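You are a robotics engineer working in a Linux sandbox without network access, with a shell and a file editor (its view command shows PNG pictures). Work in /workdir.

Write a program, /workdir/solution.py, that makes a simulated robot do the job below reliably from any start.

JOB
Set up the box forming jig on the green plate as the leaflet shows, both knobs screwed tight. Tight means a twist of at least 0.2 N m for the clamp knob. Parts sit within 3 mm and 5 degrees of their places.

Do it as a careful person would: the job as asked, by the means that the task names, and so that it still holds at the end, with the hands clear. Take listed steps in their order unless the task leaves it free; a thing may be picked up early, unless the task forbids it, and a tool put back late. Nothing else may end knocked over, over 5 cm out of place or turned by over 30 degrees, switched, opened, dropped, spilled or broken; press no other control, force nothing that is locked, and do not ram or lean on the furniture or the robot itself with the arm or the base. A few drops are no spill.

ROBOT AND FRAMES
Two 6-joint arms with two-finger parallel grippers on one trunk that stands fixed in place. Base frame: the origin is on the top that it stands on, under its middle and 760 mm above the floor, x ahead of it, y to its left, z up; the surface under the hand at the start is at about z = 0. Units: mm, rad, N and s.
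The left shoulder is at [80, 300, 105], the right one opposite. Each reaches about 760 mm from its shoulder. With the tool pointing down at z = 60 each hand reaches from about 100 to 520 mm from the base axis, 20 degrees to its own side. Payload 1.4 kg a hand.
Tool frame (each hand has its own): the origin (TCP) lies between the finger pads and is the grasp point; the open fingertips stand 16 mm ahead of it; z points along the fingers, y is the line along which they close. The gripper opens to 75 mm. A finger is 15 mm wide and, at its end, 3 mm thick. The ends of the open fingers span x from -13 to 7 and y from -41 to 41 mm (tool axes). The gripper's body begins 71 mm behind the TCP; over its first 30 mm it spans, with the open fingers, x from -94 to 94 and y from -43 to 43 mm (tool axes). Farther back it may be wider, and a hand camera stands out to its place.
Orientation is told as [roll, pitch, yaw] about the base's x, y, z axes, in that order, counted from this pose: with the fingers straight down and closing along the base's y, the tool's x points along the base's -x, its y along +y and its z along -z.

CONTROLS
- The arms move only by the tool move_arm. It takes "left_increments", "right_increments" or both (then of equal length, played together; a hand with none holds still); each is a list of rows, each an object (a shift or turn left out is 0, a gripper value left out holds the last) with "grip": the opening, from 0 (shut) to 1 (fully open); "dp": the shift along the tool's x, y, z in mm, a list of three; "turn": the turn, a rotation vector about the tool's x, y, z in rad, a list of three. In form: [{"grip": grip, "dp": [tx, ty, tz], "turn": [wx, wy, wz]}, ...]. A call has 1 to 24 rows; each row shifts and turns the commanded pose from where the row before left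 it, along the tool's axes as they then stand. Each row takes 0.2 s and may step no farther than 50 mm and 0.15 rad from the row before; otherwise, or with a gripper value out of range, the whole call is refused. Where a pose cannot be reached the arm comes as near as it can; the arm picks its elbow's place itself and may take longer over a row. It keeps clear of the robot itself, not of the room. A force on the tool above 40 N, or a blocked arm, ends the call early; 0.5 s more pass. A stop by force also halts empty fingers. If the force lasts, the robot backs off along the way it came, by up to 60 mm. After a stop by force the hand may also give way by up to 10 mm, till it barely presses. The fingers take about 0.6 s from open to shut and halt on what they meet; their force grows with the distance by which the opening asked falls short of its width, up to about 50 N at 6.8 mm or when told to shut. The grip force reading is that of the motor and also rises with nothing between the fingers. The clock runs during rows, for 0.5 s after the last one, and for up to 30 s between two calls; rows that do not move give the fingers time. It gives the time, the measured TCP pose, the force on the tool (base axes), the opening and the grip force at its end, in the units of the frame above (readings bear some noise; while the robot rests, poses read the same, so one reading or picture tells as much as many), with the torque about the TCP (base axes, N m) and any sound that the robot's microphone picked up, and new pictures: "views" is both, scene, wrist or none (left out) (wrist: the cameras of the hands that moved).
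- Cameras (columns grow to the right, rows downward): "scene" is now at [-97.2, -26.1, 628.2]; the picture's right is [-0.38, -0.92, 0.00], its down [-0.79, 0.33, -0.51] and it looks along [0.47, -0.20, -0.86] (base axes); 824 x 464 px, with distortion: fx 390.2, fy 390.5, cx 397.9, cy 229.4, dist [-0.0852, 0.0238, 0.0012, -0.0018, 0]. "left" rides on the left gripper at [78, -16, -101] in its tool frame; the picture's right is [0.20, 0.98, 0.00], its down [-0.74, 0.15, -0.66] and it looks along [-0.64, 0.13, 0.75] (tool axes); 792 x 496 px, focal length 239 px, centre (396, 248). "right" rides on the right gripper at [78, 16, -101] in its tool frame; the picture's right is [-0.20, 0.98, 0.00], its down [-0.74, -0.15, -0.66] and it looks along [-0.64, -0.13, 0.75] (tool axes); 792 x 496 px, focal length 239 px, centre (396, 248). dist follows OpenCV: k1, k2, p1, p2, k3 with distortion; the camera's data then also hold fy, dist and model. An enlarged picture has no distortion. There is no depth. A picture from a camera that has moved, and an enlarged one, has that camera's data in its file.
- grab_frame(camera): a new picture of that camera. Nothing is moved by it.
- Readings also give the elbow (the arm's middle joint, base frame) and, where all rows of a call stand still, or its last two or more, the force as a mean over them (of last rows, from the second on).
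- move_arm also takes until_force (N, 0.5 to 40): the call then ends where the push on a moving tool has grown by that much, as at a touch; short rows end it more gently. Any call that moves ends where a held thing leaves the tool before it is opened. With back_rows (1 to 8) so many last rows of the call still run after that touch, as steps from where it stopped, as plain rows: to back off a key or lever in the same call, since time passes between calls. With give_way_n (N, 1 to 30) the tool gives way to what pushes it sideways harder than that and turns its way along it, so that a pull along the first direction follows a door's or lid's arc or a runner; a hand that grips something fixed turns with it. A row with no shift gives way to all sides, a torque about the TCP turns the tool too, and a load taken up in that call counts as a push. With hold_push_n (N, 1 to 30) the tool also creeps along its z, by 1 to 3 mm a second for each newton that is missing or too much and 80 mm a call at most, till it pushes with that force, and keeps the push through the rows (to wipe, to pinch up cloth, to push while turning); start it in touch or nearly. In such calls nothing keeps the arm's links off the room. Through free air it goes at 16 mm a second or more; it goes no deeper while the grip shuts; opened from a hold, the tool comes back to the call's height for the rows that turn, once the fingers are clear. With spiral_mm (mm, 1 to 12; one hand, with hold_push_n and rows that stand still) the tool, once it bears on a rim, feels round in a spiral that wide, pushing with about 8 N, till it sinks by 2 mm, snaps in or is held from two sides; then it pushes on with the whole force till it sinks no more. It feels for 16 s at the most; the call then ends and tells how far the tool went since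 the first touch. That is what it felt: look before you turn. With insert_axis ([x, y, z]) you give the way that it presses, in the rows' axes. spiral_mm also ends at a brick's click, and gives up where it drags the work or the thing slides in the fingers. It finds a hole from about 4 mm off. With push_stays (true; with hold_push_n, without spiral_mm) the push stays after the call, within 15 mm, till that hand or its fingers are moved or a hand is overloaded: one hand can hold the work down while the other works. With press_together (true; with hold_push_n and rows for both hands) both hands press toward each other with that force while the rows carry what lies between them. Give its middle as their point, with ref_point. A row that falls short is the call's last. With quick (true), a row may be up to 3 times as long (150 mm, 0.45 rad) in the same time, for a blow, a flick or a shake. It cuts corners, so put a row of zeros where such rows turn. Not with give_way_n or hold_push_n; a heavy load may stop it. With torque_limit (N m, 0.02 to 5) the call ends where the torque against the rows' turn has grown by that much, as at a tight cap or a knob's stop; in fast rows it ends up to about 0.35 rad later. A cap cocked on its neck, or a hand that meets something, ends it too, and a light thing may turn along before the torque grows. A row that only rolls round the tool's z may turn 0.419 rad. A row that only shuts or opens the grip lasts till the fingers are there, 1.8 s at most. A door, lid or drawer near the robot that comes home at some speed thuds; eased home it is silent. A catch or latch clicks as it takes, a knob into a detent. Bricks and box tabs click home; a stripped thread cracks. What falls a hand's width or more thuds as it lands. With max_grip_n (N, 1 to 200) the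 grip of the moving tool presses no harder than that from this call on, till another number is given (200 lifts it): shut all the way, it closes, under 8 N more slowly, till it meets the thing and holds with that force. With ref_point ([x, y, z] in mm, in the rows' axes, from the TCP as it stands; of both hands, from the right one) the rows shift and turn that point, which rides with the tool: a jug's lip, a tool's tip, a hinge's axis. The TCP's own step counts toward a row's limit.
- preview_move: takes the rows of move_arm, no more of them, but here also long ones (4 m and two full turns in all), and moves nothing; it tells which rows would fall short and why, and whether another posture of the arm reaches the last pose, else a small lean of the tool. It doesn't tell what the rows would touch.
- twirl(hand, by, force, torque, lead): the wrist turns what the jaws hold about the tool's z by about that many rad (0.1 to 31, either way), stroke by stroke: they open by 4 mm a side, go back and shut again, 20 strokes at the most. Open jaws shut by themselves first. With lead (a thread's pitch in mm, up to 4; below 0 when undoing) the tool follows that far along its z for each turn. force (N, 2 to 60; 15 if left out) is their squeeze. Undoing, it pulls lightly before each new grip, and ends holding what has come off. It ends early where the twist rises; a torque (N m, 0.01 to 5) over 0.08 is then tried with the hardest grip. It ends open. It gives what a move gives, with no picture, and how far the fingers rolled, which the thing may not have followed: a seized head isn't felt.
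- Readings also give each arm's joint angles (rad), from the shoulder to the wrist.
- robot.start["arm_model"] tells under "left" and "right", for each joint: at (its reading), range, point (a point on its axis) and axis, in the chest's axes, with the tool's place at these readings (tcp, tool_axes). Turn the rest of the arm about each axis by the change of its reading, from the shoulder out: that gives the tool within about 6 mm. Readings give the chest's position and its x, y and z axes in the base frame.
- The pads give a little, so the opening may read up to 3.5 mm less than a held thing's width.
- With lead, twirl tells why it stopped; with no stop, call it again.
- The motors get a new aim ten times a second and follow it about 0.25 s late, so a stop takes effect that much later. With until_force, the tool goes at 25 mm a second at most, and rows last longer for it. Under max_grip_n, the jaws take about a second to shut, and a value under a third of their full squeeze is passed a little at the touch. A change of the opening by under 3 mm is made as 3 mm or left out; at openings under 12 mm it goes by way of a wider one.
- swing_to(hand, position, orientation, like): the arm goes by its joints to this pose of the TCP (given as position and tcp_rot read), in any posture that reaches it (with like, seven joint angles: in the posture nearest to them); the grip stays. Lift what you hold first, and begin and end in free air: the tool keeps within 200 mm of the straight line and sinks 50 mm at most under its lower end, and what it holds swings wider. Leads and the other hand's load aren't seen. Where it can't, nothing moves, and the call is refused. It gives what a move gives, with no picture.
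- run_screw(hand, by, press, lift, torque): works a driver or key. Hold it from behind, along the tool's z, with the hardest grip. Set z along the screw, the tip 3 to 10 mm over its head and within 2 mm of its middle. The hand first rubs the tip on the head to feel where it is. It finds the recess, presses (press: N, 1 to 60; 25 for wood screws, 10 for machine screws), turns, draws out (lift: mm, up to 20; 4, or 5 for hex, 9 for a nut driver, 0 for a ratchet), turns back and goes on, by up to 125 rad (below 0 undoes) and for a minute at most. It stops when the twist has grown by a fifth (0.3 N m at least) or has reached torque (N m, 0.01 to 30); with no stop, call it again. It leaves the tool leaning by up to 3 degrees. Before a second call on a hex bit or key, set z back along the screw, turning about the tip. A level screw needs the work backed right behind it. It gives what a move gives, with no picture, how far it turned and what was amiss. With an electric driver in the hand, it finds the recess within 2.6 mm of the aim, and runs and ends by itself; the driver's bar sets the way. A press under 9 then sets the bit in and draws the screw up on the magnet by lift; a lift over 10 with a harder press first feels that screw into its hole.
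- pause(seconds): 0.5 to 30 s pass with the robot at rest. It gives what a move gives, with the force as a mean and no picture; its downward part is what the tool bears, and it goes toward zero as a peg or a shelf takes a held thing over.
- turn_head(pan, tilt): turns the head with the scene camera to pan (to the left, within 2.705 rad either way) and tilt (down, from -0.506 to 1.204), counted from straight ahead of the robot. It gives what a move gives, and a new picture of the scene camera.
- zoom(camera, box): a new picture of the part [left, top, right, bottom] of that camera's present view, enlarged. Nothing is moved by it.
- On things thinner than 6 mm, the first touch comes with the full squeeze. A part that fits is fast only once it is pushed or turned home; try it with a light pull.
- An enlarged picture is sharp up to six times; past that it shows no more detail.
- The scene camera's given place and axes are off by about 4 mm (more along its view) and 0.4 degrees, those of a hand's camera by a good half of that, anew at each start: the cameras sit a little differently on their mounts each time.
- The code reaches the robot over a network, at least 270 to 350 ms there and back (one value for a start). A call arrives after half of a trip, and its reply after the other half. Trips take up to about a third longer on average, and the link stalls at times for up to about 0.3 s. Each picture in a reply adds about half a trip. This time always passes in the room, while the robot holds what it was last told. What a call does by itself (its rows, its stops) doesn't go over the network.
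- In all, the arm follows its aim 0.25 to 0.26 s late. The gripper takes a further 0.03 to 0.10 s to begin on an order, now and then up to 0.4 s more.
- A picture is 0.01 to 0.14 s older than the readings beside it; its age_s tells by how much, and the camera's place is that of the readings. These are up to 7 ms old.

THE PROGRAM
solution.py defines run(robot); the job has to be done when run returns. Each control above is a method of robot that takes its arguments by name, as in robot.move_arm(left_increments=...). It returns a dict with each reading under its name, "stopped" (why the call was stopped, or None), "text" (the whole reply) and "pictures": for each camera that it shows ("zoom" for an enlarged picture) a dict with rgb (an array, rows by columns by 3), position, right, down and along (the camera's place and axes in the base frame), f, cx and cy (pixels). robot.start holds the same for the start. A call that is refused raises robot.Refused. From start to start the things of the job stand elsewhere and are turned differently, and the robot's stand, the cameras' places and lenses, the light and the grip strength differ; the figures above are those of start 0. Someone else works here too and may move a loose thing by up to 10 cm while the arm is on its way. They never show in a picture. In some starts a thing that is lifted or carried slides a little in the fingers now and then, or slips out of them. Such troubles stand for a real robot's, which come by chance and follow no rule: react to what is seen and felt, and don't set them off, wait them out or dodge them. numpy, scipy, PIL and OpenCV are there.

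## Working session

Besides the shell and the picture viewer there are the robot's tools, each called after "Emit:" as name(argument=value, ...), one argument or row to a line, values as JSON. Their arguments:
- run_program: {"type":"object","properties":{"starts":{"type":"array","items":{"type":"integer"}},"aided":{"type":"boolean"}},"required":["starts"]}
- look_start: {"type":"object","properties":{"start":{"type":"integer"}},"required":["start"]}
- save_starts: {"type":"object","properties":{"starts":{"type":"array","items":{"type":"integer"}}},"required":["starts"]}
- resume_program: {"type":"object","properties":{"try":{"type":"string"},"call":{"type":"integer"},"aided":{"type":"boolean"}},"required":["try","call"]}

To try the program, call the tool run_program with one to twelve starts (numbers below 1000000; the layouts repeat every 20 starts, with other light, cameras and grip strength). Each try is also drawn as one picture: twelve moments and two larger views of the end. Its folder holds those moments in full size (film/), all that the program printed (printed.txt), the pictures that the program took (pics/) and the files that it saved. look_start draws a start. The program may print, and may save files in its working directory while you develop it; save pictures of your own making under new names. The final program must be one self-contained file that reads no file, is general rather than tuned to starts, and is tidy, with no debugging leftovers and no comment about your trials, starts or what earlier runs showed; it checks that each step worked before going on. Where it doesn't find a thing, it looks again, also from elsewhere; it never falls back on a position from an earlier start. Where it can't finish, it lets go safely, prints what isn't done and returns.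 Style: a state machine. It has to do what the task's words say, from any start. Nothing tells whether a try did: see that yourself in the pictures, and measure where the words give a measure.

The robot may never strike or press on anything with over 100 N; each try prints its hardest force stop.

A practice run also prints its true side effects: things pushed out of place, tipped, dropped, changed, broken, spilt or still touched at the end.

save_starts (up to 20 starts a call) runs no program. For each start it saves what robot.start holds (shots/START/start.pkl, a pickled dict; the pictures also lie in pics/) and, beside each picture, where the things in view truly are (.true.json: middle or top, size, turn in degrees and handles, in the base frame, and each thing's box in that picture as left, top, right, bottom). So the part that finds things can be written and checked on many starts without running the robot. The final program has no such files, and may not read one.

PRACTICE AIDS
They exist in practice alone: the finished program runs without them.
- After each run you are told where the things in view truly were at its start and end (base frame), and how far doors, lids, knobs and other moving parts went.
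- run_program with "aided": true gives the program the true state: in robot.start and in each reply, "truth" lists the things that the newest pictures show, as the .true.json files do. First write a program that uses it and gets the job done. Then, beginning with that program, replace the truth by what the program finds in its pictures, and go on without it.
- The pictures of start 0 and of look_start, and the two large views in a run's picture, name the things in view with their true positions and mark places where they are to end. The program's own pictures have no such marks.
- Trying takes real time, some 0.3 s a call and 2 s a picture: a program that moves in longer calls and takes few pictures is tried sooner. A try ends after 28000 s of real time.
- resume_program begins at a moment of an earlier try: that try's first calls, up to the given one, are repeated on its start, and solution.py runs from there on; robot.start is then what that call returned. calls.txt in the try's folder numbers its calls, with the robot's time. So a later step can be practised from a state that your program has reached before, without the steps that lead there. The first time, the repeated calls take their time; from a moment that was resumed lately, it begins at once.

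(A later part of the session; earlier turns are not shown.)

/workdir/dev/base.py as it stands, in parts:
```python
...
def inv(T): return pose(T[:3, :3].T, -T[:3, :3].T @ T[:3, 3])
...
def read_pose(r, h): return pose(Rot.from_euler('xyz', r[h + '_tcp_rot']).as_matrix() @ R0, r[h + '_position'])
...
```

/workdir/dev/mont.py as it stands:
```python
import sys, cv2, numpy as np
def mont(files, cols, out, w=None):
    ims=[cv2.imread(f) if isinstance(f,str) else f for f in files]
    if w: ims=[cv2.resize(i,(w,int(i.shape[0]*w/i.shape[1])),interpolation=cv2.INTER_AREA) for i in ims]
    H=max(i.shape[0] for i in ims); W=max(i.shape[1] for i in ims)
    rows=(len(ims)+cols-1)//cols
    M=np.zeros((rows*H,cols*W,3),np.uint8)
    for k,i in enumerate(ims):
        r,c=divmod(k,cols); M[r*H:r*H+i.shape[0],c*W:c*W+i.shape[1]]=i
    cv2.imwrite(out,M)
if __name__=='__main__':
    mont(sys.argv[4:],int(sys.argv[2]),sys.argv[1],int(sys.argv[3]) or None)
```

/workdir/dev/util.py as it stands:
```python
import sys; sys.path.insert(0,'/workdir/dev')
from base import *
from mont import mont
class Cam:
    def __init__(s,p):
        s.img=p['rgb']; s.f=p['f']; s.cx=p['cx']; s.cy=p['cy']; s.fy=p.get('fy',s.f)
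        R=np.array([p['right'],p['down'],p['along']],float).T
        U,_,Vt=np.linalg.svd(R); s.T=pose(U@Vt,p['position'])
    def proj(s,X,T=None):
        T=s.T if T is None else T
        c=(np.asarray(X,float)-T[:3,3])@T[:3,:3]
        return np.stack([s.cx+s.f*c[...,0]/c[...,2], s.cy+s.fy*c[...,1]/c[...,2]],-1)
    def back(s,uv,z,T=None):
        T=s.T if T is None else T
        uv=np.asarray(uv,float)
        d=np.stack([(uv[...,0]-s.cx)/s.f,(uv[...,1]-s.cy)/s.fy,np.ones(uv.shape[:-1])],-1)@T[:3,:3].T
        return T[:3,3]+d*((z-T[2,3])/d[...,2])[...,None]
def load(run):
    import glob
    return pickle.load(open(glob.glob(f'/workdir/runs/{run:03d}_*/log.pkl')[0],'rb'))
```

```bash
cd /workdir; mkdir -p src; cat > src/a_geom.py <<'EOF'
"""Sets up the box forming jig: corner blocks, side fences, clamp knobs, former block, creasing stick.

Every part is found by fitting its model to the pictures. The hand cameras tell where a hand truly is
and how it holds a part. A state machine takes the parts in the leaflet's order and checks each step.
Units are mm, rad, N and s; a pose is a 4 x 4 matrix.
"""
import math

import cv2
import numpy as np
from scipy.spatial import ConvexHull
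from scipy.spatial.transform import Rotation

DEG = math.pi / 180
DOWN = np.diag([-1.0, 1.0, -1.0])
UP = np.array([0.0, 0.0, 1.0])
HANDS = ('left', 'right')


# ---------------------------------------------------------------- poses

def rotation(vector):
    return cv2.Rodrigues(np.asarray(vector, float))[0]


def rotation_vector(matrix):
    return Rotation.from_matrix(matrix).as_rotvec()


def pose(matrix=None, place=(0, 0, 0)):
    result = np.eye(4)
    if matrix is not None:
        result[:3, :3] = matrix
    result[:3, 3] = place
    return result


def flat(x, y, z=0.0, yaw=0.0):
    return pose(rotation([0, 0, yaw]), [x, y, z])


def hand_down(x, y, z, yaw=0.0):
    return flat(x, y, z, yaw) @ pose(DOWN)


def inverse(frame):
    return pose(frame[:3, :3].T, -frame[:3, :3].T @ frame[:3, 3])


def carry(frame, points):
    return np.asarray(points, float) @ frame[:3, :3].T + frame[:3, 3]


def nudged(frame, twist):
    """The pose shifted by twist[:3] and turned about its own origin by twist[3:], in the outer axes."""
    return pose(rotation(twist[3:]) @ frame[:3, :3], frame[:3, 3] + twist[:3])


def raised(frame, height):
    return pose(frame[:3, :3], frame[:3, 3] + UP * height)


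def difference(frame, origin):
    """The twist that nudges origin to frame."""
    return np.concatenate([frame[:3, 3] - origin[:3, 3], rotation_vector(frame[:3, :3] @ origin[:3, :3].T)])


def between(start, end, share):
    return nudged(start, difference(end, start) * share)


def yaw_of(frame):
    return math.atan2(frame[1, 0], frame[0, 0])


def tilt_of(frame):
    return math.acos(np.clip(frame[2, 2], -1, 1))


def wrap(angle, period=2 * math.pi):
    return (angle + period / 2) % period - period / 2


def length(vector):
    return float(np.linalg.norm(vector))


def unit(vectors):
    vectors = np.asarray(vectors, float)
    return vectors / np.maximum(np.linalg.norm(vectors, axis=-1, keepdims=True), 1e-9)


def spread(xy, z, tilt, yaw):
    """Covariance of a twist from deviations in mm and degrees."""
    return np.diag(np.array([xy, xy, z, tilt * DEG, tilt * DEG, yaw * DEG]) ** 2)


EOF
cat > src/c_fit.py <<'EOF'
# ---------------------------------------------------------------- pictures and model fitting

class Picture:
    """A picture without distortion. Pixel coordinates count from the middle of the first pixel."""

    def __init__(self, data):
        self.rgb = np.ascontiguousarray(data['rgb'])
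        self.f, self.centre = data['f'], np.array([data['cx'], data['cy']]) - 0.5
        self.size = np.array(self.rgb.shape[1::-1])
        if data.get('dist') is not None:
            lens = np.array([[self.f, 0, self.centre[0]], [0, data.get('fy', self.f), self.centre[1]], [0, 0, 1]])
            plain = lens.copy()
            plain[1, 1] = self.f
            self.rgb = cv2.undistort(self.rgb, lens, np.asarray(data['dist'], float), None, plain)
        left, _, right = np.linalg.svd(np.array([data['right'], data['down'], data['along']], float).T)
        self.told = pose(left @ right, data['position'])
        self.smooth = cv2.GaussianBlur(self.rgb.astype(np.float32), (0, 0), 0.7)
        self.distances = {}

    def project(self, local):
        return self.centre + self.f * local[..., :2] / np.maximum(local[..., 2:], 1.0)

    def rays(self, pixels):
        plane = (np.asarray(pixels, float) - self.centre) / self.f
        return np.concatenate([plane, np.ones(plane.shape[:-1] + (1,))], -1)

    def contains(self, pixels, margin=0):
        return np.all((pixels >= margin) & (pixels <= self.size - 1 - margin), -1)

    def sample(self, pixels, image=None):
        image = self.smooth if image is None else image
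        rows = pixels.reshape(len(pixels), -1, 2).astype(np.float32)
        values = cv2.remap(image, rows, None, cv2.INTER_LINEAR, borderMode=cv2.BORDER_REPLICATE)
        return values.reshape(pixels.shape[:-1] + image.shape[2:])

    def edge_distances(self, shrink):
        """Distance to the nearest edge of each of eight directions, in the picture shrunk by this factor."""
        if shrink not in self.distances:
            image = self.smooth
            if shrink > 1:
                image = cv2.GaussianBlur(image, (0, 0), 0.6 * shrink)[::shrink, ::shrink]
            level = cv2.GaussianBlur(image.mean(2), (0, 0), 3)[..., None] + 25
            gx, gy = (cv2.Sobel(image, cv2.CV_32F, 1 - i, i) / level for i in (0, 1))
            xx, xy, yy = ((a * b).sum(2) for a, b in ((gx, gx), (gx, gy), (gy, gy)))
            angle = 0.5 * np.arctan2(2 * xy, xx - yy)
            power = np.sqrt(xx + yy) * 1000
            steps = [np.clip(power * trig(angle), -3e4, 3e4).astype(np.int16) for trig in (np.cos, np.sin)]
            edges = cv2.Canny(steps[0], steps[1], 260, 480, L2gradient=True) > 0
            self.distances[shrink] = np.stack([
                cv2.distanceTransform((~edges | (np.abs(wrap(angle - i * math.pi / 8, math.pi)) > 0.33))
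                                      .astype(np.uint8), cv2.DIST_L2, 3) for i in range(8)])
        return self.distances[shrink]


class Body:
    """A shape, or a camera, at a pose; doubt is the covariance of that pose, None where it is taken as known."""

    def __init__(self, shape, frame, doubt=None):
        self.shape, self.pose, self.doubt = shape, frame, doubt


def hidden(eye, points, bodies):
    """Which of the points lie behind one of the bodies, seen from the eye."""
    result = np.zeros(len(points), bool)
    ends = points + unit(eye - points) * 1.2
    for body in bodies:
        back = inverse(body.pose)
        start = carry(back, eye)
        ways = carry(back, ends) - start
        for planes, middle, radius in body.shape.solids:
            share = np.clip(ways @ (middle - start) / (ways * ways).sum(1), 0, 1)
            near = np.flatnonzero(np.linalg.norm(start + ways * share[:, None] - middle, axis=1) < radius)
            if len(near):
                rate = ways[near] @ planes[:, :3].T
                rate[np.abs(rate) < 1e-9] = 1e-9
                cut = -(planes[:, :3] @ start + planes[:, 3]) / rate
                enter = np.where(rate < 0, cut, 0).max(1)
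                leave = np.where(rate > 0, cut, 1).min(1)
                result[near] |= enter < leave
    return result


class Sight:
    """The lines of one body that one picture should show, and the edges found near them."""

    def __init__(self, picture, camera, body, blockers):
        self.picture, self.camera, self.body = picture, camera, body
        eye = camera.pose[:3, 3]
        lines = body.shape.lines_from(carry(inverse(body.pose), eye))
        world = carry(body.pose, lines[:, :3])
        local = carry(inverse(camera.pose), world)
        lines = lines[(local[:, 2] > 25) & picture.contains(picture.project(local), 4)]
        self.lines = lines[~hidden(eye, carry(body.pose, lines[:, :3]), blockers)]
        self.weight = self.lines[:, 7]
        self.found = self.strength = self.pixels = self.normal = self.scale = None

    def locate(self):
        """Pixels of the lines, and their rates of change with the twists of the body and of the camera."""
        world = carry(self.body.pose, self.lines[:, :3])
        axes = self.camera.pose[:3, :3]
        local = (world - self.camera.pose[:3, 3]) @ axes
        depth = np.maximum(local[:, 2], 1.0)
        rate = (axes.T[None, :2] - local[:, :2, None] / depth[:, None, None] * axes[:, 2]) \
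            * (self.picture.f / depth)[:, None, None]
        rates = {}
        for mover, sign in ((self.body, 1), (self.camera, -1)):
            lever = (world - mover.pose[:3, 3])[:, None]
            rates[mover] = sign * np.concatenate([rate, np.cross(lever, rate)], 2)
        return self.picture.project(local), rates

    def aim(self):
        self.pixels, rates = self.locate()
        rate = rates[self.body][:, :, :3]
        along = unit(np.einsum('nij,nj->ni', rate, self.lines[:, 3:6] @ self.body.pose[:3, :3].T))
        self.normal = np.stack([-along[:, 1], along[:, 0]], 1)
        self.scale = np.linalg.norm(np.einsum('ni,nij->nj', self.normal, rate), axis=1)
        return along, rate

    def measure(self, reach):
        """Finds the four strongest edges, or bright stripes, within reach pixels across each line."""
        along, rate = self.aim()
        stripe = self.lines[:, 6] > 0
        across = np.cross(self.lines[:, 3:6], UP) @ self.body.pose[:3, :3].T
        width = np.abs(np.einsum('ni,nij,nj->n', self.normal, rate, across)) * self.lines[:, 6]
        step = np.where(stripe, np.maximum(width / 2.5, 0.7), np.maximum(1.0, reach / 16))
        count = int(min(reach, 16)) + 4
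        offsets = np.arange(-count, count + 1)[None] * step[:, None]
        grid = self.pixels[:, None, None] + offsets[:, :, None, None] * self.normal[:, None, None] \
            + np.array([-1.5, 0, 1.5])[None, None, :, None] * along[:, None, None]
        patch = self.picture.sample(grid)
        profile = patch.mean(2)
        level = profile.mean(2)
        level = (level[:, :-6] + level[:, 6:]) / 2 + 25
        change = np.linalg.norm(profile[:, 4:-2] - profile[:, 2:-4], axis=2) / level
        sideways = np.linalg.norm(patch[:, 3:-3, 2] - patch[:, 3:-3, 0], axis=2) / level * 0.67
        white = profile.min(2)
        ridge = (white[:, 2:-4] + white[:, 3:-3] + white[:, 4:-2]) / 3
        response = np.where(stripe[:, None], (ridge - (white[:, :-6] + white[:, 6:]) / 2) / level, change)
        clean = np.where(stripe[:, None], (ridge - np.maximum(white[:, :-6], white[:, 6:])) / level - 0.04,
                         change - 0.8 * sideways)
        before, middle, after = response[:, :-2], response[:, 1:-1], response[:, 2:]
        power = np.where((middle >= before) & (middle > after), np.maximum(clean[:, 1:-1] - 0.025, 0), 0)
        fine = 0.5 * (before - after) / np.minimum(before - 2 * middle + after, -1e-6)
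        place = offsets[:, 4:-4] + np.clip(fine, -0.5, 0.5) * step[:, None]
        best = np.argsort(-power, axis=1)[:, :4]
        power = np.take_along_axis(power, best, 1)
        self.found = np.take_along_axis(place, best, 1)
        self.strength = power / (power + 0.08)

    def match(self, pixels, tolerance):
        """For each line: how far its edge lies across it, how sure that edge is, and the noise, in pixels."""
        noise = np.hypot(0.5, 0.22 * self.scale)
        gap = self.found - ((pixels - self.pixels) * self.normal).sum(1)[:, None]
        votes = self.strength * np.exp(-0.5 * gap ** 2 / (tolerance ** 2 + noise ** 2)[:, None])
        total = votes.sum(1) + 1e-9
        return (votes * gap).sum(1) / total, total / (total + 0.15), noise


class Fit:
    """Moves the doubtful ones among bodies and cameras until the models lie on the edges in the pictures."""

    def __init__(self, views, bodies, blockers=(), riders=()):
        self.views, self.bodies, self.blockers, self.riders = views, list(bodies), list(blockers), riders
        cameras = list(dict.fromkeys(camera for _, camera in views))
        self.free = [body for body in cameras + self.bodies if body.doubt is not None]
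        self.origin = [body.pose for body in self.free]
        self.prior = np.zeros((6 * len(self.free),) * 2)
        for i, body in enumerate(self.free):
            self.prior[6 * i:6 * i + 6, 6 * i:6 * i + 6] = np.linalg.inv(body.doubt)
        self.information, self.sights, self.score = self.prior, [], 0.0

    def sight_all(self):
        self.sights = []
        for picture, camera in self.views:
            riding = [Body(rider.shape, camera.pose @ rider.pose) for rider in self.riders]
            for body in self.bodies:
                sight = Sight(picture, camera, body, self.bodies + self.blockers + riding)
                if len(sight.lines):
                    self.sights.append(sight)

    def jacobian(self, sight):
        pixels, rates = sight.locate()
        blank = np.zeros((len(pixels), 2, 6))
        return pixels, np.concatenate([rates.get(body, blank) for body in self.free], 2)

    def place(self, twists):
        for body, origin, twist in zip(self.free, self.origin, twists.reshape(-1, 6)):
            body.pose = nudged(origin, twist)

    def twists(self):
        return np.concatenate([difference(body.pose, origin) for body, origin in zip(self.free, self.origin)])

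    def search(self, keep):
        """Rough search through the whole doubt; gives the best few twists that differ clearly."""
        random = np.random.default_rng(0)
        root = np.linalg.cholesky(np.linalg.inv(self.prior))
        share = max(1, sum(len(sight.lines) for sight in self.sights) // 260)
        terms = []
        for sight in self.sights:
            sight.aim()
            pixels, rates = self.jacobian(sight)
            heading = np.arctan2(sight.normal[:, 1], sight.normal[:, 0])
            bins = np.round(heading / (math.pi / 8)).astype(int) % 8
            terms.append((sight.picture, pixels[::share], rates[::share] @ root, bins[::share], sight.weight[::share]))
        rates = np.concatenate([term[2] for term in terms])
        metric = np.einsum('nij,nik->jk', rates, rates) / len(rates)
        sizes, modes = np.linalg.eigh(metric)
        sizes = np.sqrt(np.maximum(sizes, 1e-9))
        shrink = int(np.clip(sizes[-1] // 14, 1, 4))

        def merit(samples, blur):
            total = np.zeros(len(samples))
            for picture, pixels, rate, bins, weight in terms:
                maps = picture.edge_distances(shrink)
                moved = (pixels[None] + (samples @ modes.T @ rate.reshape(-1, len(sizes)).T)
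                         .reshape(len(samples), -1, 2)) / shrink + 0.5
                column = np.clip(moved[..., 0].astype(int), 0, maps.shape[2] - 1)
                row = np.clip(moved[..., 1].astype(int), 0, maps.shape[1] - 1)
                total += (1 / (1 + (maps[bins[None], row, column] * (shrink / blur)) ** 2)) @ weight
            return total / sum(term[4].sum() for term in terms) - 0.004 * (samples ** 2).sum(1)

        def leaders(samples, merits, count, apart):
            chosen = []
            for i in np.argsort(-merits)[:400]:
                if all(length((samples[i] - samples[j]) * sizes) > apart for j in chosen):
                    chosen.append(i)
                    if len(chosen) == count:
                        break
            return samples[chosen]

        blur = max(2.0, sizes[-1] / 5)
        samples = random.standard_normal((3000, len(sizes))) * np.where(sizes > blur, 1.3, 0.5)
        best = leaders(samples, merit(samples, blur), 12, 2 * blur)
        for _ in range(5):
            jitter = np.minimum(0.6, 0.8 * blur / sizes)
            samples = best[:, None] + random.standard_normal((len(best), 90, len(sizes))) * jitter
            samples[:, 0] = best
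            blur = max(1.5 * shrink, blur * 0.7)
            merits = merit(samples.reshape(-1, len(sizes)), blur).reshape(len(best), -1)
            best = samples[np.arange(len(best)), merits.argmax(1)]
        return leaders(best, merits.max(1), keep, 3 * blur) @ modes.T @ root.T, 2.0 * shrink

    def refine(self, tolerance):
        for stage in (tolerance, tolerance / 2, tolerance / 5):
            self.sight_all()
            for sight in self.sights:
                sight.measure(3 * stage + 4)
            for narrowing in (1.0, 0.8, 0.6, 0.4):
                self.information, pull = self.prior.copy(), -self.prior @ self.twists()
                self.score = 0.0
                for sight in self.sights:
                    pixels, rates = self.jacobian(sight)
                    gap, sure, noise = sight.match(pixels, stage * narrowing)
                    rows = np.einsum('ni,nij->nj', sight.normal, rates)
                    weight = sight.weight * sure / (noise ** 2 + 0.3 * (stage * narrowing) ** 2) / 4
                    self.information += rows.T @ (rows * weight[:, None])
                    pull += rows.T @ (weight * gap)
                    self.score += (sight.weight * (sure - 0.25)).sum()
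                self.place(self.twists() + np.linalg.solve(self.information, pull))
        twists = self.twists()
        self.score -= twists @ self.prior @ twists

    def solve(self, tries=3, tolerance=3.0):
        """With tries, searches first and refines that many candidates; without, refines from where things are."""
        self.sight_all()
        starts = [self.twists()]
        if tries and self.sights:
            starts, tolerance = self.search(tries)
        results = []
        for start in starts:
            self.place(start)
            self.refine(tolerance)
            results.append((self.score, self.twists(), self.information, self.sights))
        self.score, twists, self.information, self.sights = max(results, key=lambda result: result[0])
        self.place(twists)
        return self

    def support(self, body=None):
        """The share of a body's visible lines that lie on an edge, and the count of those lines."""
        found = total = 0.0
        for sight in self.sights:
            if body in (None, sight.body):
                found += (sight.weight * sight.match(sight.locate()[0], 0.5)[1]).sum()
                total += sight.weight.sum()
        return found / max(total, 1e-9), total

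    def covariance(self, body):
        i = 6 * self.free.index(body)
        return np.linalg.inv(self.information)[i:i + 6, i:i + 6]


EOF
cat > src/b_shapes.py <<'EOF'
# ---------------------------------------------------------------- models of the things

class Shape:
    """Convex solids, which hide what lies behind them, and the lines on them that a camera can see."""

    def __init__(self):
        self.solids, self.corners, self.lathes = [], np.zeros((0, 3)), []
        self.lines = np.zeros((0, 14))

    def solid(self, points):
        points = np.asarray(points, float)
        middle = points.mean(0)
        planes = np.unique(ConvexHull(points).equations.round(5), axis=0)
        self.solids.append((planes, middle, np.linalg.norm(points - middle, axis=1).max()))
        self.corners = np.concatenate([self.corners, points])

    def box(self, x, y, z):
        self.solid([(a, b, c) for a in x for b in y for c in z])

    def post(self, x, y, radius, z):
        turns = np.arange(12) * math.pi / 6
        self.solid([(x + radius * math.cos(a), y + radius * math.sin(a), h) for a in turns for h in z])

    def add(self, points, directions, faces, weight, stripe=0.0):
        columns = [points, directions, [stripe, weight], faces[0], faces[1]]
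        columns = [np.broadcast_to(column, (len(points), np.shape(column)[-1])) for column in columns]
        self.lines = np.concatenate([self.lines, np.concatenate(columns, 1)])

    def line(self, start, end, faces, weight=1.0, stripe=0.0, pitch=3.0):
        start, end = np.asarray(start, float), np.asarray(end, float)
        count = max(2, round(length(end - start) / pitch))
        shares = (np.arange(count) + 1.0) / (count + 1)
        self.add(start + shares[:, None] * (end - start), unit(end - start), faces, weight, stripe)

    def ring(self, x, y, z, radius, facing=1, weight=1.0, wall=False, pitch=2.0):
        count = max(12, round(2 * math.pi * radius / pitch))
        turns = np.arange(count) * 2 * math.pi / count
        out = np.stack([np.cos(turns), np.sin(turns), 0 * turns], 1)
        self.add([x, y, z] + radius * out, np.cross(UP, out), (UP * facing, out if wall else UP * facing), weight)

    def prism(self, outline, low, high, weights=(1.0, 1.0, 1.0), pitch=3.0):
        """The top, upright and bottom edges of an outline that runs anticlockwise."""
        outline = [np.array([x, y, 0.0]) for x, y in outline]
        sides = [unit(np.cross(b - a, UP)) for a, b in zip(outline, outline[1:] + outline[:1])]
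        for i, (a, b) in enumerate(zip(outline, outline[1:] + outline[:1])):
            edges = ((a + UP * high, b + UP * high, UP), (a + UP * low, a + UP * high, sides[i - 1]),
                     (a + UP * low, b + UP * low, -UP))
            for (start, end, other), weight in zip(edges, weights):
                if weight:
                    self.line(start, end, (sides[i], other), weight, pitch=pitch)

    def lathe(self, x, y, profile, weight=1.0):
        """A turned surface given as (z, radius) pairs; its outline depends on the viewpoint."""
        for (z0, r0), (z1, r1) in zip(profile, profile[1:]):
            count = max(1, round(math.hypot(z1 - z0, r1 - r0) / 2.0))
            for share in (np.arange(count) + 0.5) / count:
                self.lathes.append((x, y, z0 + share * (z1 - z0), r0 + share * (r1 - r0), (r1 - r0) / (z1 - z0), weight))

    def lines_from(self, eye):
        """Rows of point, direction, stripe width and weight of the lines that face the eye."""
        toward = unit(eye - self.lines[:, :3])
        facing = np.maximum((toward * self.lines[:, 8:11]).sum(1), (toward * self.lines[:, 11:14]).sum(1))
        result = [self.lines[facing > 0.08, :8]]
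        if self.lathes:
            x, y, z, radius, slope, weight = np.array(self.lathes).T
            cosine = (radius + slope * (eye[2] - z)) / np.maximum(np.hypot(eye[0] - x, eye[1] - y), 1e-6)
            for side in (-1, 1):
                turn = np.arctan2(eye[1] - y, eye[0] - x) + side * np.arccos(np.clip(cosine, -1, 1))
                out = np.stack([np.cos(turn), np.sin(turn), 0 * turn], 1)
                points = np.stack([x, y, z], 1) + radius[:, None] * out
                way = unit(np.cross(out - slope[:, None] * UP, eye - points))
                result.append(np.column_stack([points, way, 0 * z, weight])[np.abs(cosine) < 0.97])
        return np.concatenate(result)


def rectangle(x, y):
    return [(-x, -y), (x, -y), (x, y), (-x, y)]


EOF
cat >> dev/util.py <<'EOF'
import os
def src(*names):
    g={}
    code=''.join(open(f'/workdir/src/{n}').read() for n in sorted(os.listdir('/workdir/src')) if n.endswith('.py') and (not names or n[0] in names))
    open('/tmp/_src.py','w').write(code)
    exec(compile(code,'/tmp/_src.py','exec'),g)
    return {k:v for k,v in g.items() if not k.startswith('__')}
def draw(fit, up=1, only=None):
    ims=[]
    for pic,cam in fit.views:
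        im=cv2.resize(pic.rgb[...,::-1],None,fx=up,fy=up,interpolation=cv2.INTER_CUBIC).copy()
        for s in fit.sights:
            if s.picture is pic:
                px=s.locate()[0]
                sure=s.match(px,0.5)[1] if s.found is not None else np.zeros(len(px))
                for p,u in zip(px,sure):
                    cv2.circle(im,tuple((((p+0.5)*up-0.5)*16).round().astype(int)),14,(0,255,0) if u>0.5 else (0,0,255),-1,cv2.LINE_AA,4)
        ims.append(im)
    return ims
EOF
cat > dev/t1.py <<'EOF'
from util import *
globals().update(src('a','b','c'))
def plate_shape():
    s=Shape(); T=7
    s.box((-137,137),(-90,90),(0,T)); s.prism(rectangle(137,90),0,T,(0.7,0,0),pitch=6)
    r=[(x,y,T) for x,y in rectangle(89.7,54.2)]
    for a,b in zip(r,r[1:]+r[:1]): s.line(a,b,(UP,UP),1.5,stripe=1.4)
    s.post(122.5,0,13,(T,35))
    return s
P=plate_shape()
L=load(3); ims=[]
for i,(n,k,r) in enumerate(L):
    for h in ('right','zoom'):
        if h in r.get('pictures',{}) and i>0 and i not in (9,10,11,12):
            t=time.time()
            p=Picture(r['pictures'][h]); cam=Body(None,p.told,spread(8,8,2.5,2.5) if h!='zoom' else spread(4,6,0.4,0.4)); b=Body(P,flat(290,-155,0,-90*DEG))
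            f=Fit([(p,cam)],[b]).solve()
            d=difference(cam.pose,p.told)
            e=''
            if h!='zoom':
                M=read_pose(r,h); tool=cam.pose@inverse(p.told)@M; e=(tool[:3,3]-M[:3,3]).round(1), r[h+'_joint angles']
            print(i,h,d[:3].round(1),(d[3:]/DEG).round(2),np.round(f.support(),2),round(time.time()-t,2),e)
            ims+=draw(f)
mont(ims[:2]+ims[5:11],2,'/workdir/out/a.png')
EOF
cd dev; python3 t1.py
```

```text
4 zoom [-3.5  3.2  8.2] [0.06 0.1  0.05] [  0.8 390.9] 0.23 
5 zoom [-4.8  4.8  7.9] [-0.03  0.01 -0.02] [  0.84 274.2 ] 0.14 
6 zoom [-5.1  2.4  9.3] [0.13 0.05 0.1 ] [  0.82 246.6 ] 0.13 
7 zoom [-4.9  3.8  8.3] [0.01 0.03 0.06] [  0.78 242.  ] 0.13 
8 zoom [-4.3  3.2  8.9] [0.08 0.08 0.04] [  0.77 273.  ] 0.13 
14 right [ 0.1 -0.5  3.5] [-0.15  1.94 -0.84] [  0.81 300.1 ] 0.07 (array([-3.6, -1.9,  0.9]), [-0.276, -0.047, 0.0, 1.991, 1.196, 1.574, -0.349])
15 right [ 1.6 -2.4  4.7] [-1.37  1.78 -0.79] [  0.81 358.7 ] 0.15 (array([-1.7, -5.9,  2.6]), [0.113, 0.04, 0.0, 1.883, 1.218, 1.567, 0.037])
16 right [ 1.8 -2.1  1.6] [-2.65  0.64 -0.91] [  0.78 389.5 ] 0.15 (array([ 0.5, -8. ,  1.4]), [0.586, 0.192, 0.0, 1.719, 1.234, 1.56, 0.511])
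17 right [ 1.2 -1.5  2.1] [-2.86  0.9  -0.73] [  0.69 383.9 ] 0.15 (array([-0.6, -7.6,  1.5]), [0.583, 0.246, 0.0, 1.922, 0.974, 1.56, 0.508])
58 right [ 2.9 -4.4  4.6] [-2.77  0.24 -1.35] [  0.75 345.4 ] 0.14 (array([  3.5, -10.8,   2.1]), [0.682, 0.279, 0.0, 1.89, 0.984, 1.567, -0.192])
59 right [ 4.2 -5.5  6.5] [-3.11  0.   -1.  ] [  0.62 294.1 ] 0.13 (array([  5.5, -11.3,   2.4]), [0.771, 0.223, 0.0, 1.962, 0.97, 1.567, -0.867])
60 right [ 5.9 -5.4  4.7] [-3.03  0.07 -0.75] [  0.75 325.3 ] 0.14 (array([  6.6, -10.2,   1.4]), [0.803, 0.12, 0.0, 2.08, 0.953, 1.566, -1.56])
61 right [ 2.3 -4.   5. ] [-2.92  0.35 -0.52] [  0.75 345.4 ] 0.15 (array([ 2.1, -9.7,  2.3]), [0.686, 0.272, 0.0, 1.895, 0.977, 1.569, -0.194])
62 right [ 1.5 -0.3 -3.2] [-2.51  0.67 -0.49] [  0.69 372.7 ] 0.15 (array([-0.2, -5.1, -0.7]), [0.51, 0.171, 0.0, 2.026, 0.96, 1.573, 1.232])
63 right [ 3.2 -1.6 -4.8] [-2.45  1.03 -0.61] [  0.58 364.3 ] 0.15 (array([ 0.6, -5.9, -1.4]), [0.504, 0.089, 0.0, 2.117, 0.944, 1.573, 1.73])
64 right [ 2.4 -2.4  1.7] [-2.78  0.68 -1.06] [  0.69 379.7 ] 0.16 (array([ 0.9, -8.8,  1.4]), [0.576, 0.253, 0.0, 1.916, 0.976, 1.567, 0.51])
65 right [ 2.3 -2.1  1.3] [-2.78  0.71 -0.99] [  0.7 380.4] 0.16 (array([ 0.8, -8.3,  1. ]), [0.579, 0.253, 0.0, 1.915, 0.981, 1.571, 0.51])
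66 right [ 2.3 -2.   1.3] [-2.83  0.74 -0.95] [  0.71 379.7 ] 0.15 (array([ 0.7, -8.3,  1. ]), [0.579, 0.255, 0.0, 1.913, 0.981, 1.569, 0.51])
67 right [ 2.1 -2.1  1.4] [-2.83  0.76 -0.91] [  0.73 379.7 ] 0.15 (array([ 0.6, -8.3,  1. ]), [0.578, 0.253, 0.0, 1.913, 0.979, 1.569, 0.51])
68 right [ 2.3 -2.3  1.4] [-2.79  0.7  -0.91] [  0.74 380.4 ] 0.15 (array([ 0.8, -8.5,  1.1]), [0.579, 0.255, 0.0, 1.918, 0.977, 1.569, 0.504])
69 right [ 2.4 -2.3  1.3] [-2.83  0.75 -0.94] [  0.69 380.4 ] 0.15 (array([ 0.8, -8.6,  1. ]), [0.579, 0.255, 0.0, 1.916, 0.977, 1.569, 0.508])
```

View /workdir/out/a.png

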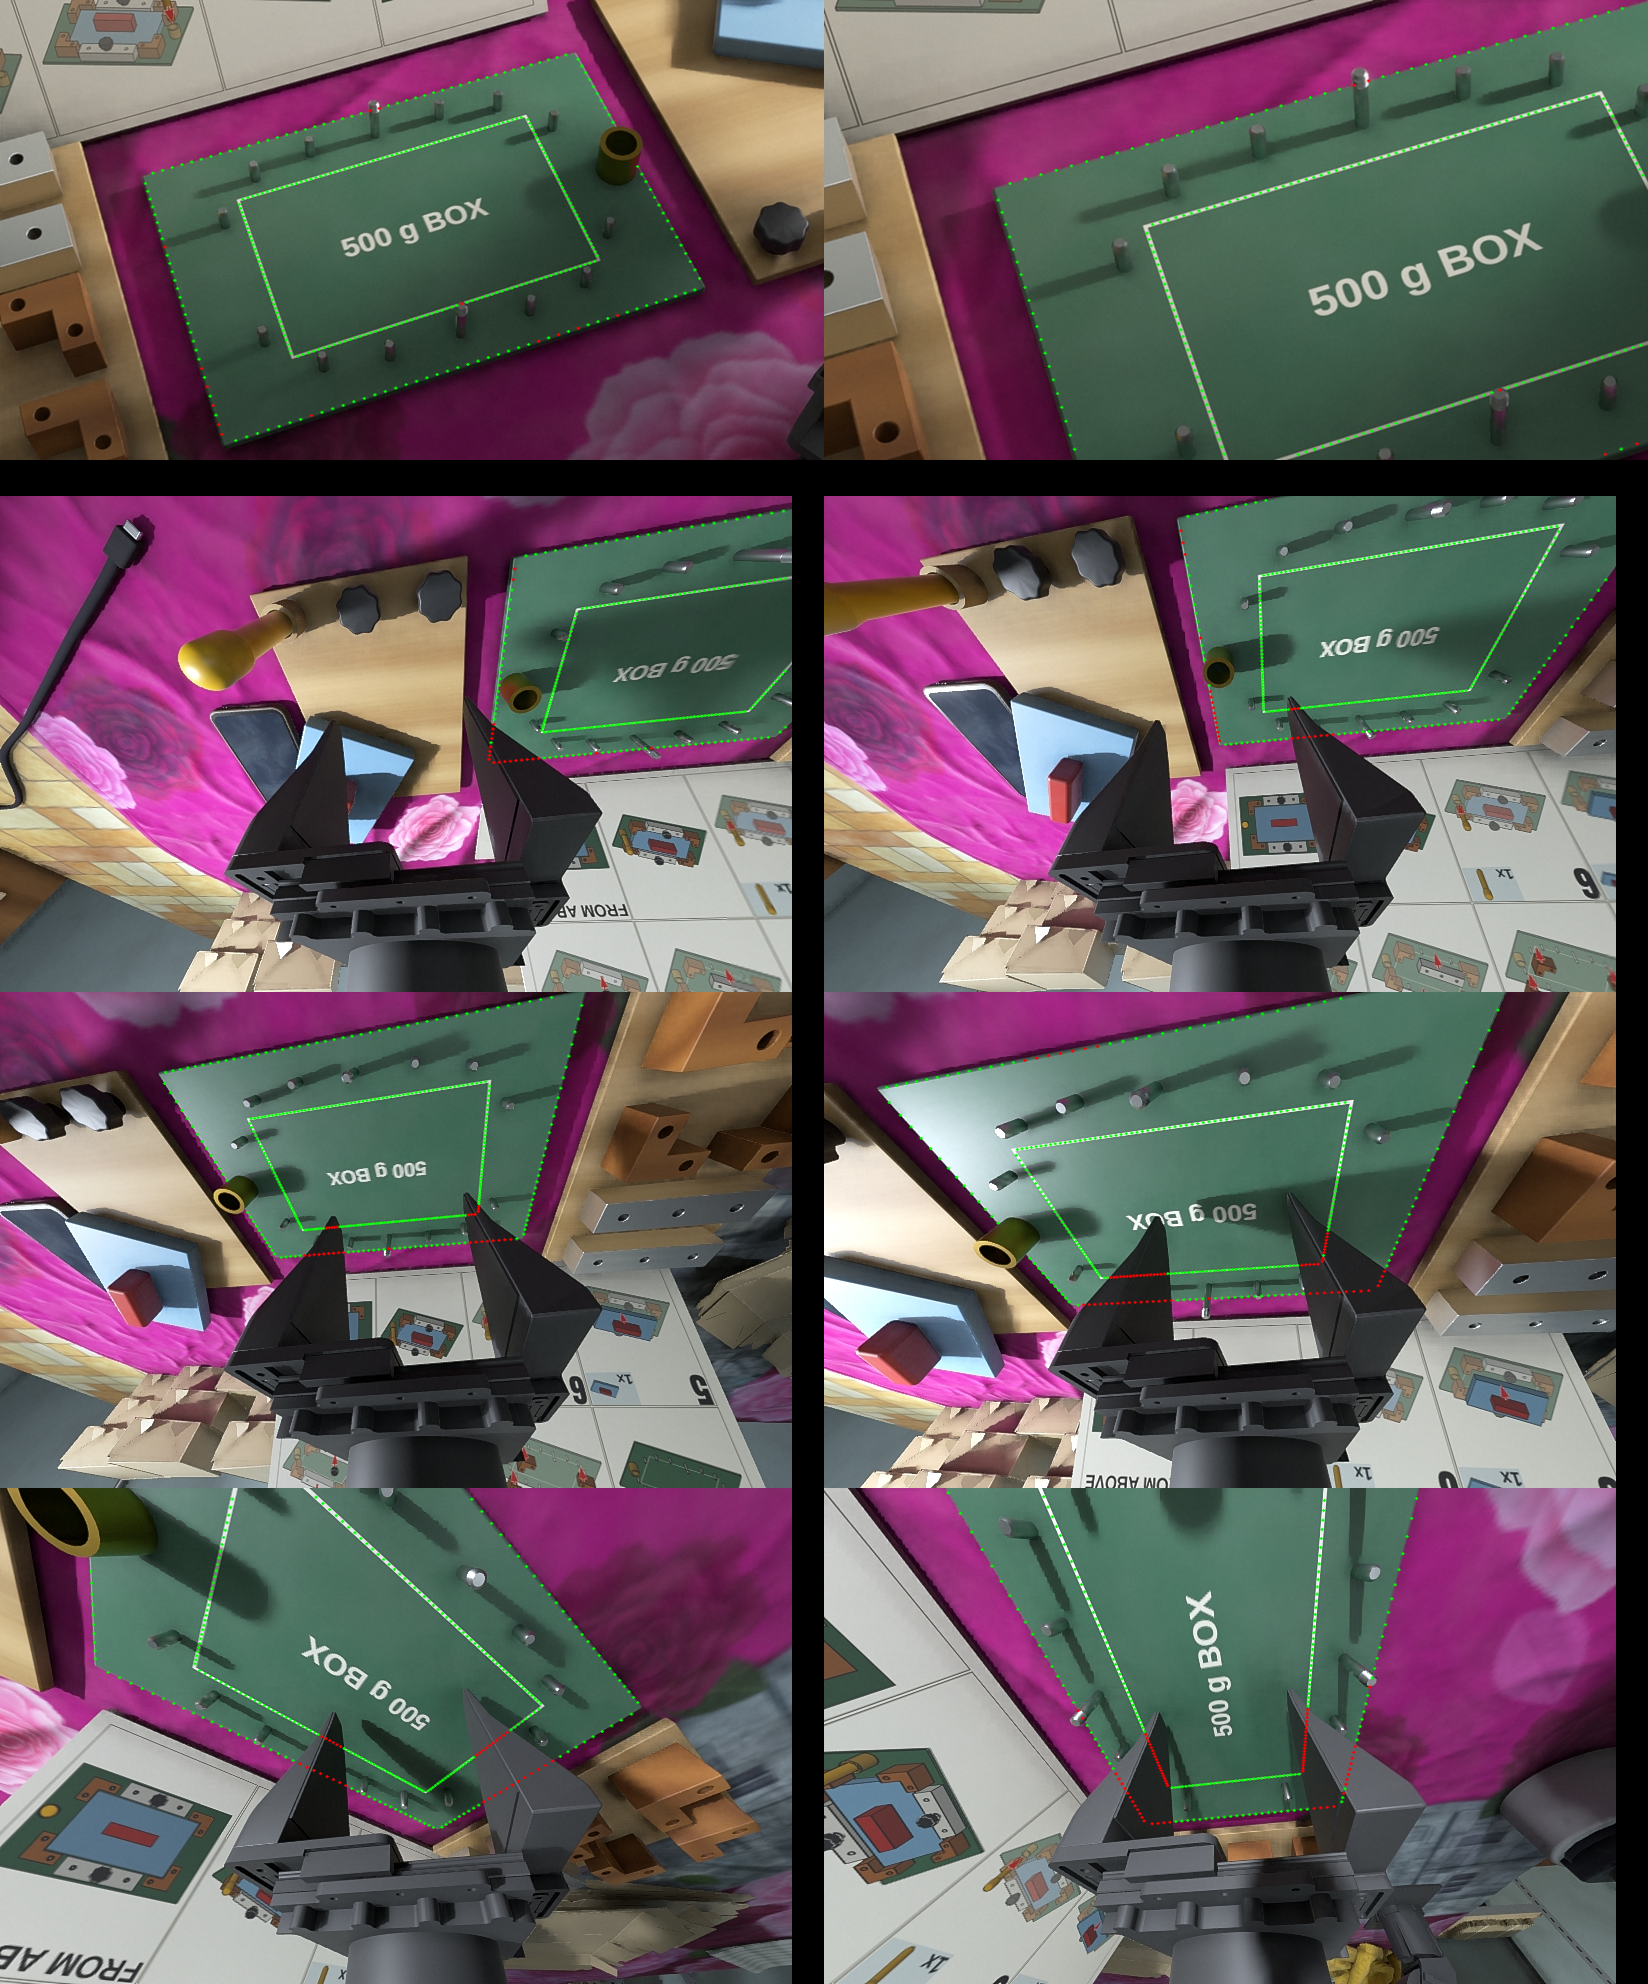

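```bash
cd /workdir; cat > src/d_arm.py <<'EOF'
# ---------------------------------------------------------------- arms

class Chain:
    """Kinematics of one arm, from the model that the robot gives at the start."""
    JOINTS = [0, 1, 3, 4, 5, 6]

    def __init__(self, start, hand):
        model = start['arm_model'][hand]
        chest = pose(np.array(start['chest axes']).T, start['chest position'])
        self.rest = np.array(model['at'])[self.JOINTS]
        self.low, self.high = np.array(model['range'])[self.JOINTS].T
        self.points = carry(chest, np.array(model['point'])[self.JOINTS])
        self.axes = unit(np.array(model['axis'])[self.JOINTS] @ chest[:3, :3].T)
        left, _, right = np.linalg.svd(np.array(model['tool_axes']).T)
        self.tool = chest @ pose(left @ right, model['tcp'])
        self.foot = self.points[0, :2]
        reach = self.points[5, :2] - self.foot
        self.bearing = math.atan2(reach[1], reach[0])
        self.wrist = carry(inverse(self.tool), self.points[5])

    def forward(self, joints):
        """The tool's pose, its rate of twist with each joint, and a point on each joint's axis."""
        frame, points, axes = np.eye(4), np.zeros((6, 3)), np.zeros((6, 3))
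        for i in range(6):
            points[i], axes[i] = carry(frame, self.points[i]), frame[:3, :3] @ self.axes[i]
            turn = rotation(self.axes[i] * (joints[i] - self.rest[i]))
            frame = frame @ pose(turn, self.points[i] - turn @ self.points[i])
        frame = frame @ self.tool
        return frame, np.concatenate([np.cross(axes, frame[:3, 3] - points), axes], 1).T, points

    def solve(self, frame, guess=None):
        """Joint angles for a pose, elbow up; None if it is too far away. Joint limits are left to slack()."""
        if guess is None:
            guess = self.rest.copy()
            reach = carry(frame, self.wrist)[:2] - self.foot
            swing = wrap(math.atan2(reach[1], reach[0]) - self.bearing)
            guess[0] += swing * self.axes[0, 2]
            guess[5] += (yaw_of(frame) - yaw_of(self.tool) - swing) * np.sign(self.axes[5, 2])
            guess[5] = wrap(guess[5])
        joints = np.array(guess, float)
        for _ in range(25):
            reached, rates, _ = self.forward(joints)
            gap = difference(frame, reached)
            if length(gap[:3]) < 0.05 and length(gap[3:]) < 5e-4:
                return joints
            step = np.linalg.lstsq(rates, gap, rcond=None)[0]
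            joints += step * min(1.0, 0.5 / np.abs(step).max())
            if joints[2] < self.low[2] - 0.3:
                break
        return None

    def slack(self, joints):
        """How far the joints are from their nearest limit."""
        return -1.0 if joints is None else float(np.minimum(joints - self.low, self.high - joints).min())


def rows_between(start, end, step, turn, least=1):
    """Rows for move_arm along the straight way between two poses."""
    spin = rotation_vector(start[:3, :3].T @ end[:3, :3])
    shift = end[:3, 3] - start[:3, 3]
    count = max(least, math.ceil(length(shift) / step), math.ceil(length(spin) / turn))
    return [{'dp': ((start[:3, :3] @ rotation(spin * i / count)).T @ shift / count).tolist(),
             'turn': (spin / count).tolist()} for i in range(count)]


def read_pose(reply, hand):
    return pose(Rotation.from_euler('xyz', reply[hand + '_tcp_rot']).as_matrix() @ DOWN, reply[hand + '_position'])


EOF
cat > dev/logw.py <<'EOF'
import pickle, time
class Log:
    def __init__(s, robot):
        s.r = robot; s.log = [('start', {}, robot.start)]; s.start = robot.start; s.last = robot.start; s.Refused = robot.Refused
    def __getattr__(s, name):
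        def f(**k):
            r = getattr(s.r, name)(**k)
            s.log.append((name, k, r))
            if 'left_position' in r or 'right_position' in r: s.last = {**s.last, **r}
            return r
        return f
    def save(s): pickle.dump(s.log, open('log.pkl', 'wb'))
EOF
cat > dev/explib.py <<'EOF'
def run(robot):
    R = Log(robot)
    try: go(X(R))
    finally: R.save()
class X:
    def __init__(s, R):
        s.R = R; s.cmd = {h: read_pose(R.start, h) for h in HANDS}; s.ch = {h: Chain(R.start, h) for h in HANDS}
    def ok(s, h, T): return s.ch[h].slack(s.ch[h].solve(T)) > 0.03
    def mv(s, h, T, step=40, turn=0.14, quiet=False, **k):
        if not s.ok(h, T): print('unreachable', h, T[:3, 3]); return None
        rows = rows_between(s.cmd[h], T, step, turn)
        while rows:
            last = len(rows) <= 24
            r = s.R.move_arm(**{h + '_increments': rows[:24]}, **(k if last else {})); rows = rows[24:]
        s.cmd[h] = T
        d = difference(read_pose(r, h), T)
        if not quiet or r['stopped']: print(len(s.R.log) - 1, h, r['t'], 'cmd', T[:3, 3].round(1), 'err', d[:3].round(1), (d[3:] / DEG).round(2), r[h + '_ft_force'], r['stopped'], [k for k in r if 'reach' in k])
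        return r
    def zoom_at(s, cam, p, X, zf):
        d = np.array(X) - p['position']
        u = p['cx'] + p['f'] * (d @ p['right']) / (d @ p['along']); v = p['cy'] + p['f'] * (d @ p['down']) / (d @ p['along'])
        H, W = p['rgb'].shape[:2]
        w, h = W / zf / 2, H / zf / 2
        u = np.clip(u, w, W - w); v = np.clip(v, h, H - h)
        return s.R.zoom(camera=cam, box=[float(u - w), float(v - h), float(u + w), float(v + h)])
EOF
cat > dev/exp2.py <<'EOF'
def go(x):
    R = x.R
    pl = [t for t in R.start['truth'] if t['name'] == 'jig plate'][0]
    P = flat(pl['centre'][0], pl['centre'][1], 0, pl['yaw'] * DEG)
    geo = pl['centre'][1] == -55
    rng = np.random.default_rng(1)
    for h, sg in (('right', 1), ('left', -1)):
        home = x.cmd[h].copy()
        x.mv(h, hand_down(home[0, 3] - 30, home[1, 3], 140))
        x.mv(h, hand_down(300, -sg * 200, 140, 0))
        n = 0
        while n < 14:
            T = hand_down(P[0, 3] + rng.uniform(-80, 70), P[1, 3] + rng.uniform(-90, 110), rng.uniform(68, 120), sg * 0.6 + rng.uniform(-1.8, 1.8))
            if not x.ok(h, T) or x.ch[h].slack(x.ch[h].solve(T)) < 0.1: continue
            if abs(wrap(yaw_of(T) - yaw_of(x.cmd[h]))) > 2.2 or abs(x.ch[h].solve(T)[5] - x.ch[h].solve(x.cmd[h])[5]) > 2.5: continue
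            n += 1
            x.mv(h, T); R.grab_frame(camera=h)
        x.mv(h, hand_down(260, P[1, 3] + (0 if h == 'right' else 40), 100, sg * 0.3))
        if geo:
            if h == 'right':
                for T, pts in ((hand_down(270, -110, 62, 0), [[219, -95, 20], [219, -55, 30], [250, -155, 20]]), (hand_down(290, -90, 62, -1.3), [[290, -177, 30]]), (hand_down(290, -115, 62, 1.57), [[290, -177, 30]]), (hand_down(340, -70, 62, 0.3), [[361, -55, 30], [361, -15, 20]])):
                    x.mv(h, hand_down(270, -100, 80, 0.2)); x.mv(h, T); p = R.grab_frame(camera=h)['pictures'][h]
                    for q in pts: x.zoom_at(h, p, q, 4)
            x.mv(h, hand_down(290, -55, 70, sg * 0.4))
            for g in (1.0, 0.6, 0.3, 0.0):
                R.move_arm(**{h + '_increments': [{'grip': g}]}); R.grab_frame(camera=h); R.zoom(camera=h, box=[220, 170, 610, 414])
            R.move_arm(**{h + '_increments': [{'grip': 1.0}]})
            if h == 'right':
                for yaw in (0, 1.57):
                    x.mv(h, hand_down(290, -55, 70, yaw)); p = R.grab_frame(camera='scene')['pictures']['scene']; x.zoom_at('scene', p, [290, -55, 160], 2.5)
                    p = R.grab_frame(camera='left')['pictures']['left']; x.zoom_at('left', p, [290, -55, 160], 2.0)
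                x.mv(h, hand_down(290, -55, 130, 0.4))
                x.mv(h, hand_down(290, -230, 140, 0))
                for T, pts in ((hand_down(290, -250, 135, 0), [[213, -241, 20], [213, -347, 70]]), (hand_down(213, -200, 90, 1.2), [[213, -241, 20]]), (hand_down(213, -200, 70, 0), [[213, -241, 20], [213, -347, 70]]), (hand_down(290, -230, 135, 0), []), (hand_down(380, -350, 135, 0), [[362, -360, 40]]), (hand_down(360, -350, 90, 0.5), [[362, -360, 40]])):
                    x.mv(h, T); p = R.grab_frame(camera=h)['pictures'][h]
                    for q in pts: x.zoom_at(h, p, q, 2.5)
            else:
                for T, pts in ((hand_down(300, 149, 70, 0), [[286, 149, 30]]), (hand_down(286, 149, 70, -1.57), [[286, 149, 30]]), (hand_down(344, 185, 70, -1.57), [[344, 185, 30]]), (hand_down(370, 185, 80, 0), [[344, 185, 30]])):
                    x.mv(h, T); p = R.grab_frame(camera=h)['pictures'][h]
                    for q in pts: x.zoom_at(h, p, q, 3)
        c = x.cmd[h]
        x.mv(h, hand_down(c[0, 3], c[1, 3], 135, 0))
        x.mv(h, hand_down(360, -sg * 330, 135, 0))
EOF
cat src/[abcd]_*.py dev/logw.py dev/explib.py dev/exp2.py > solution.py
```

```text
(no output)
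```

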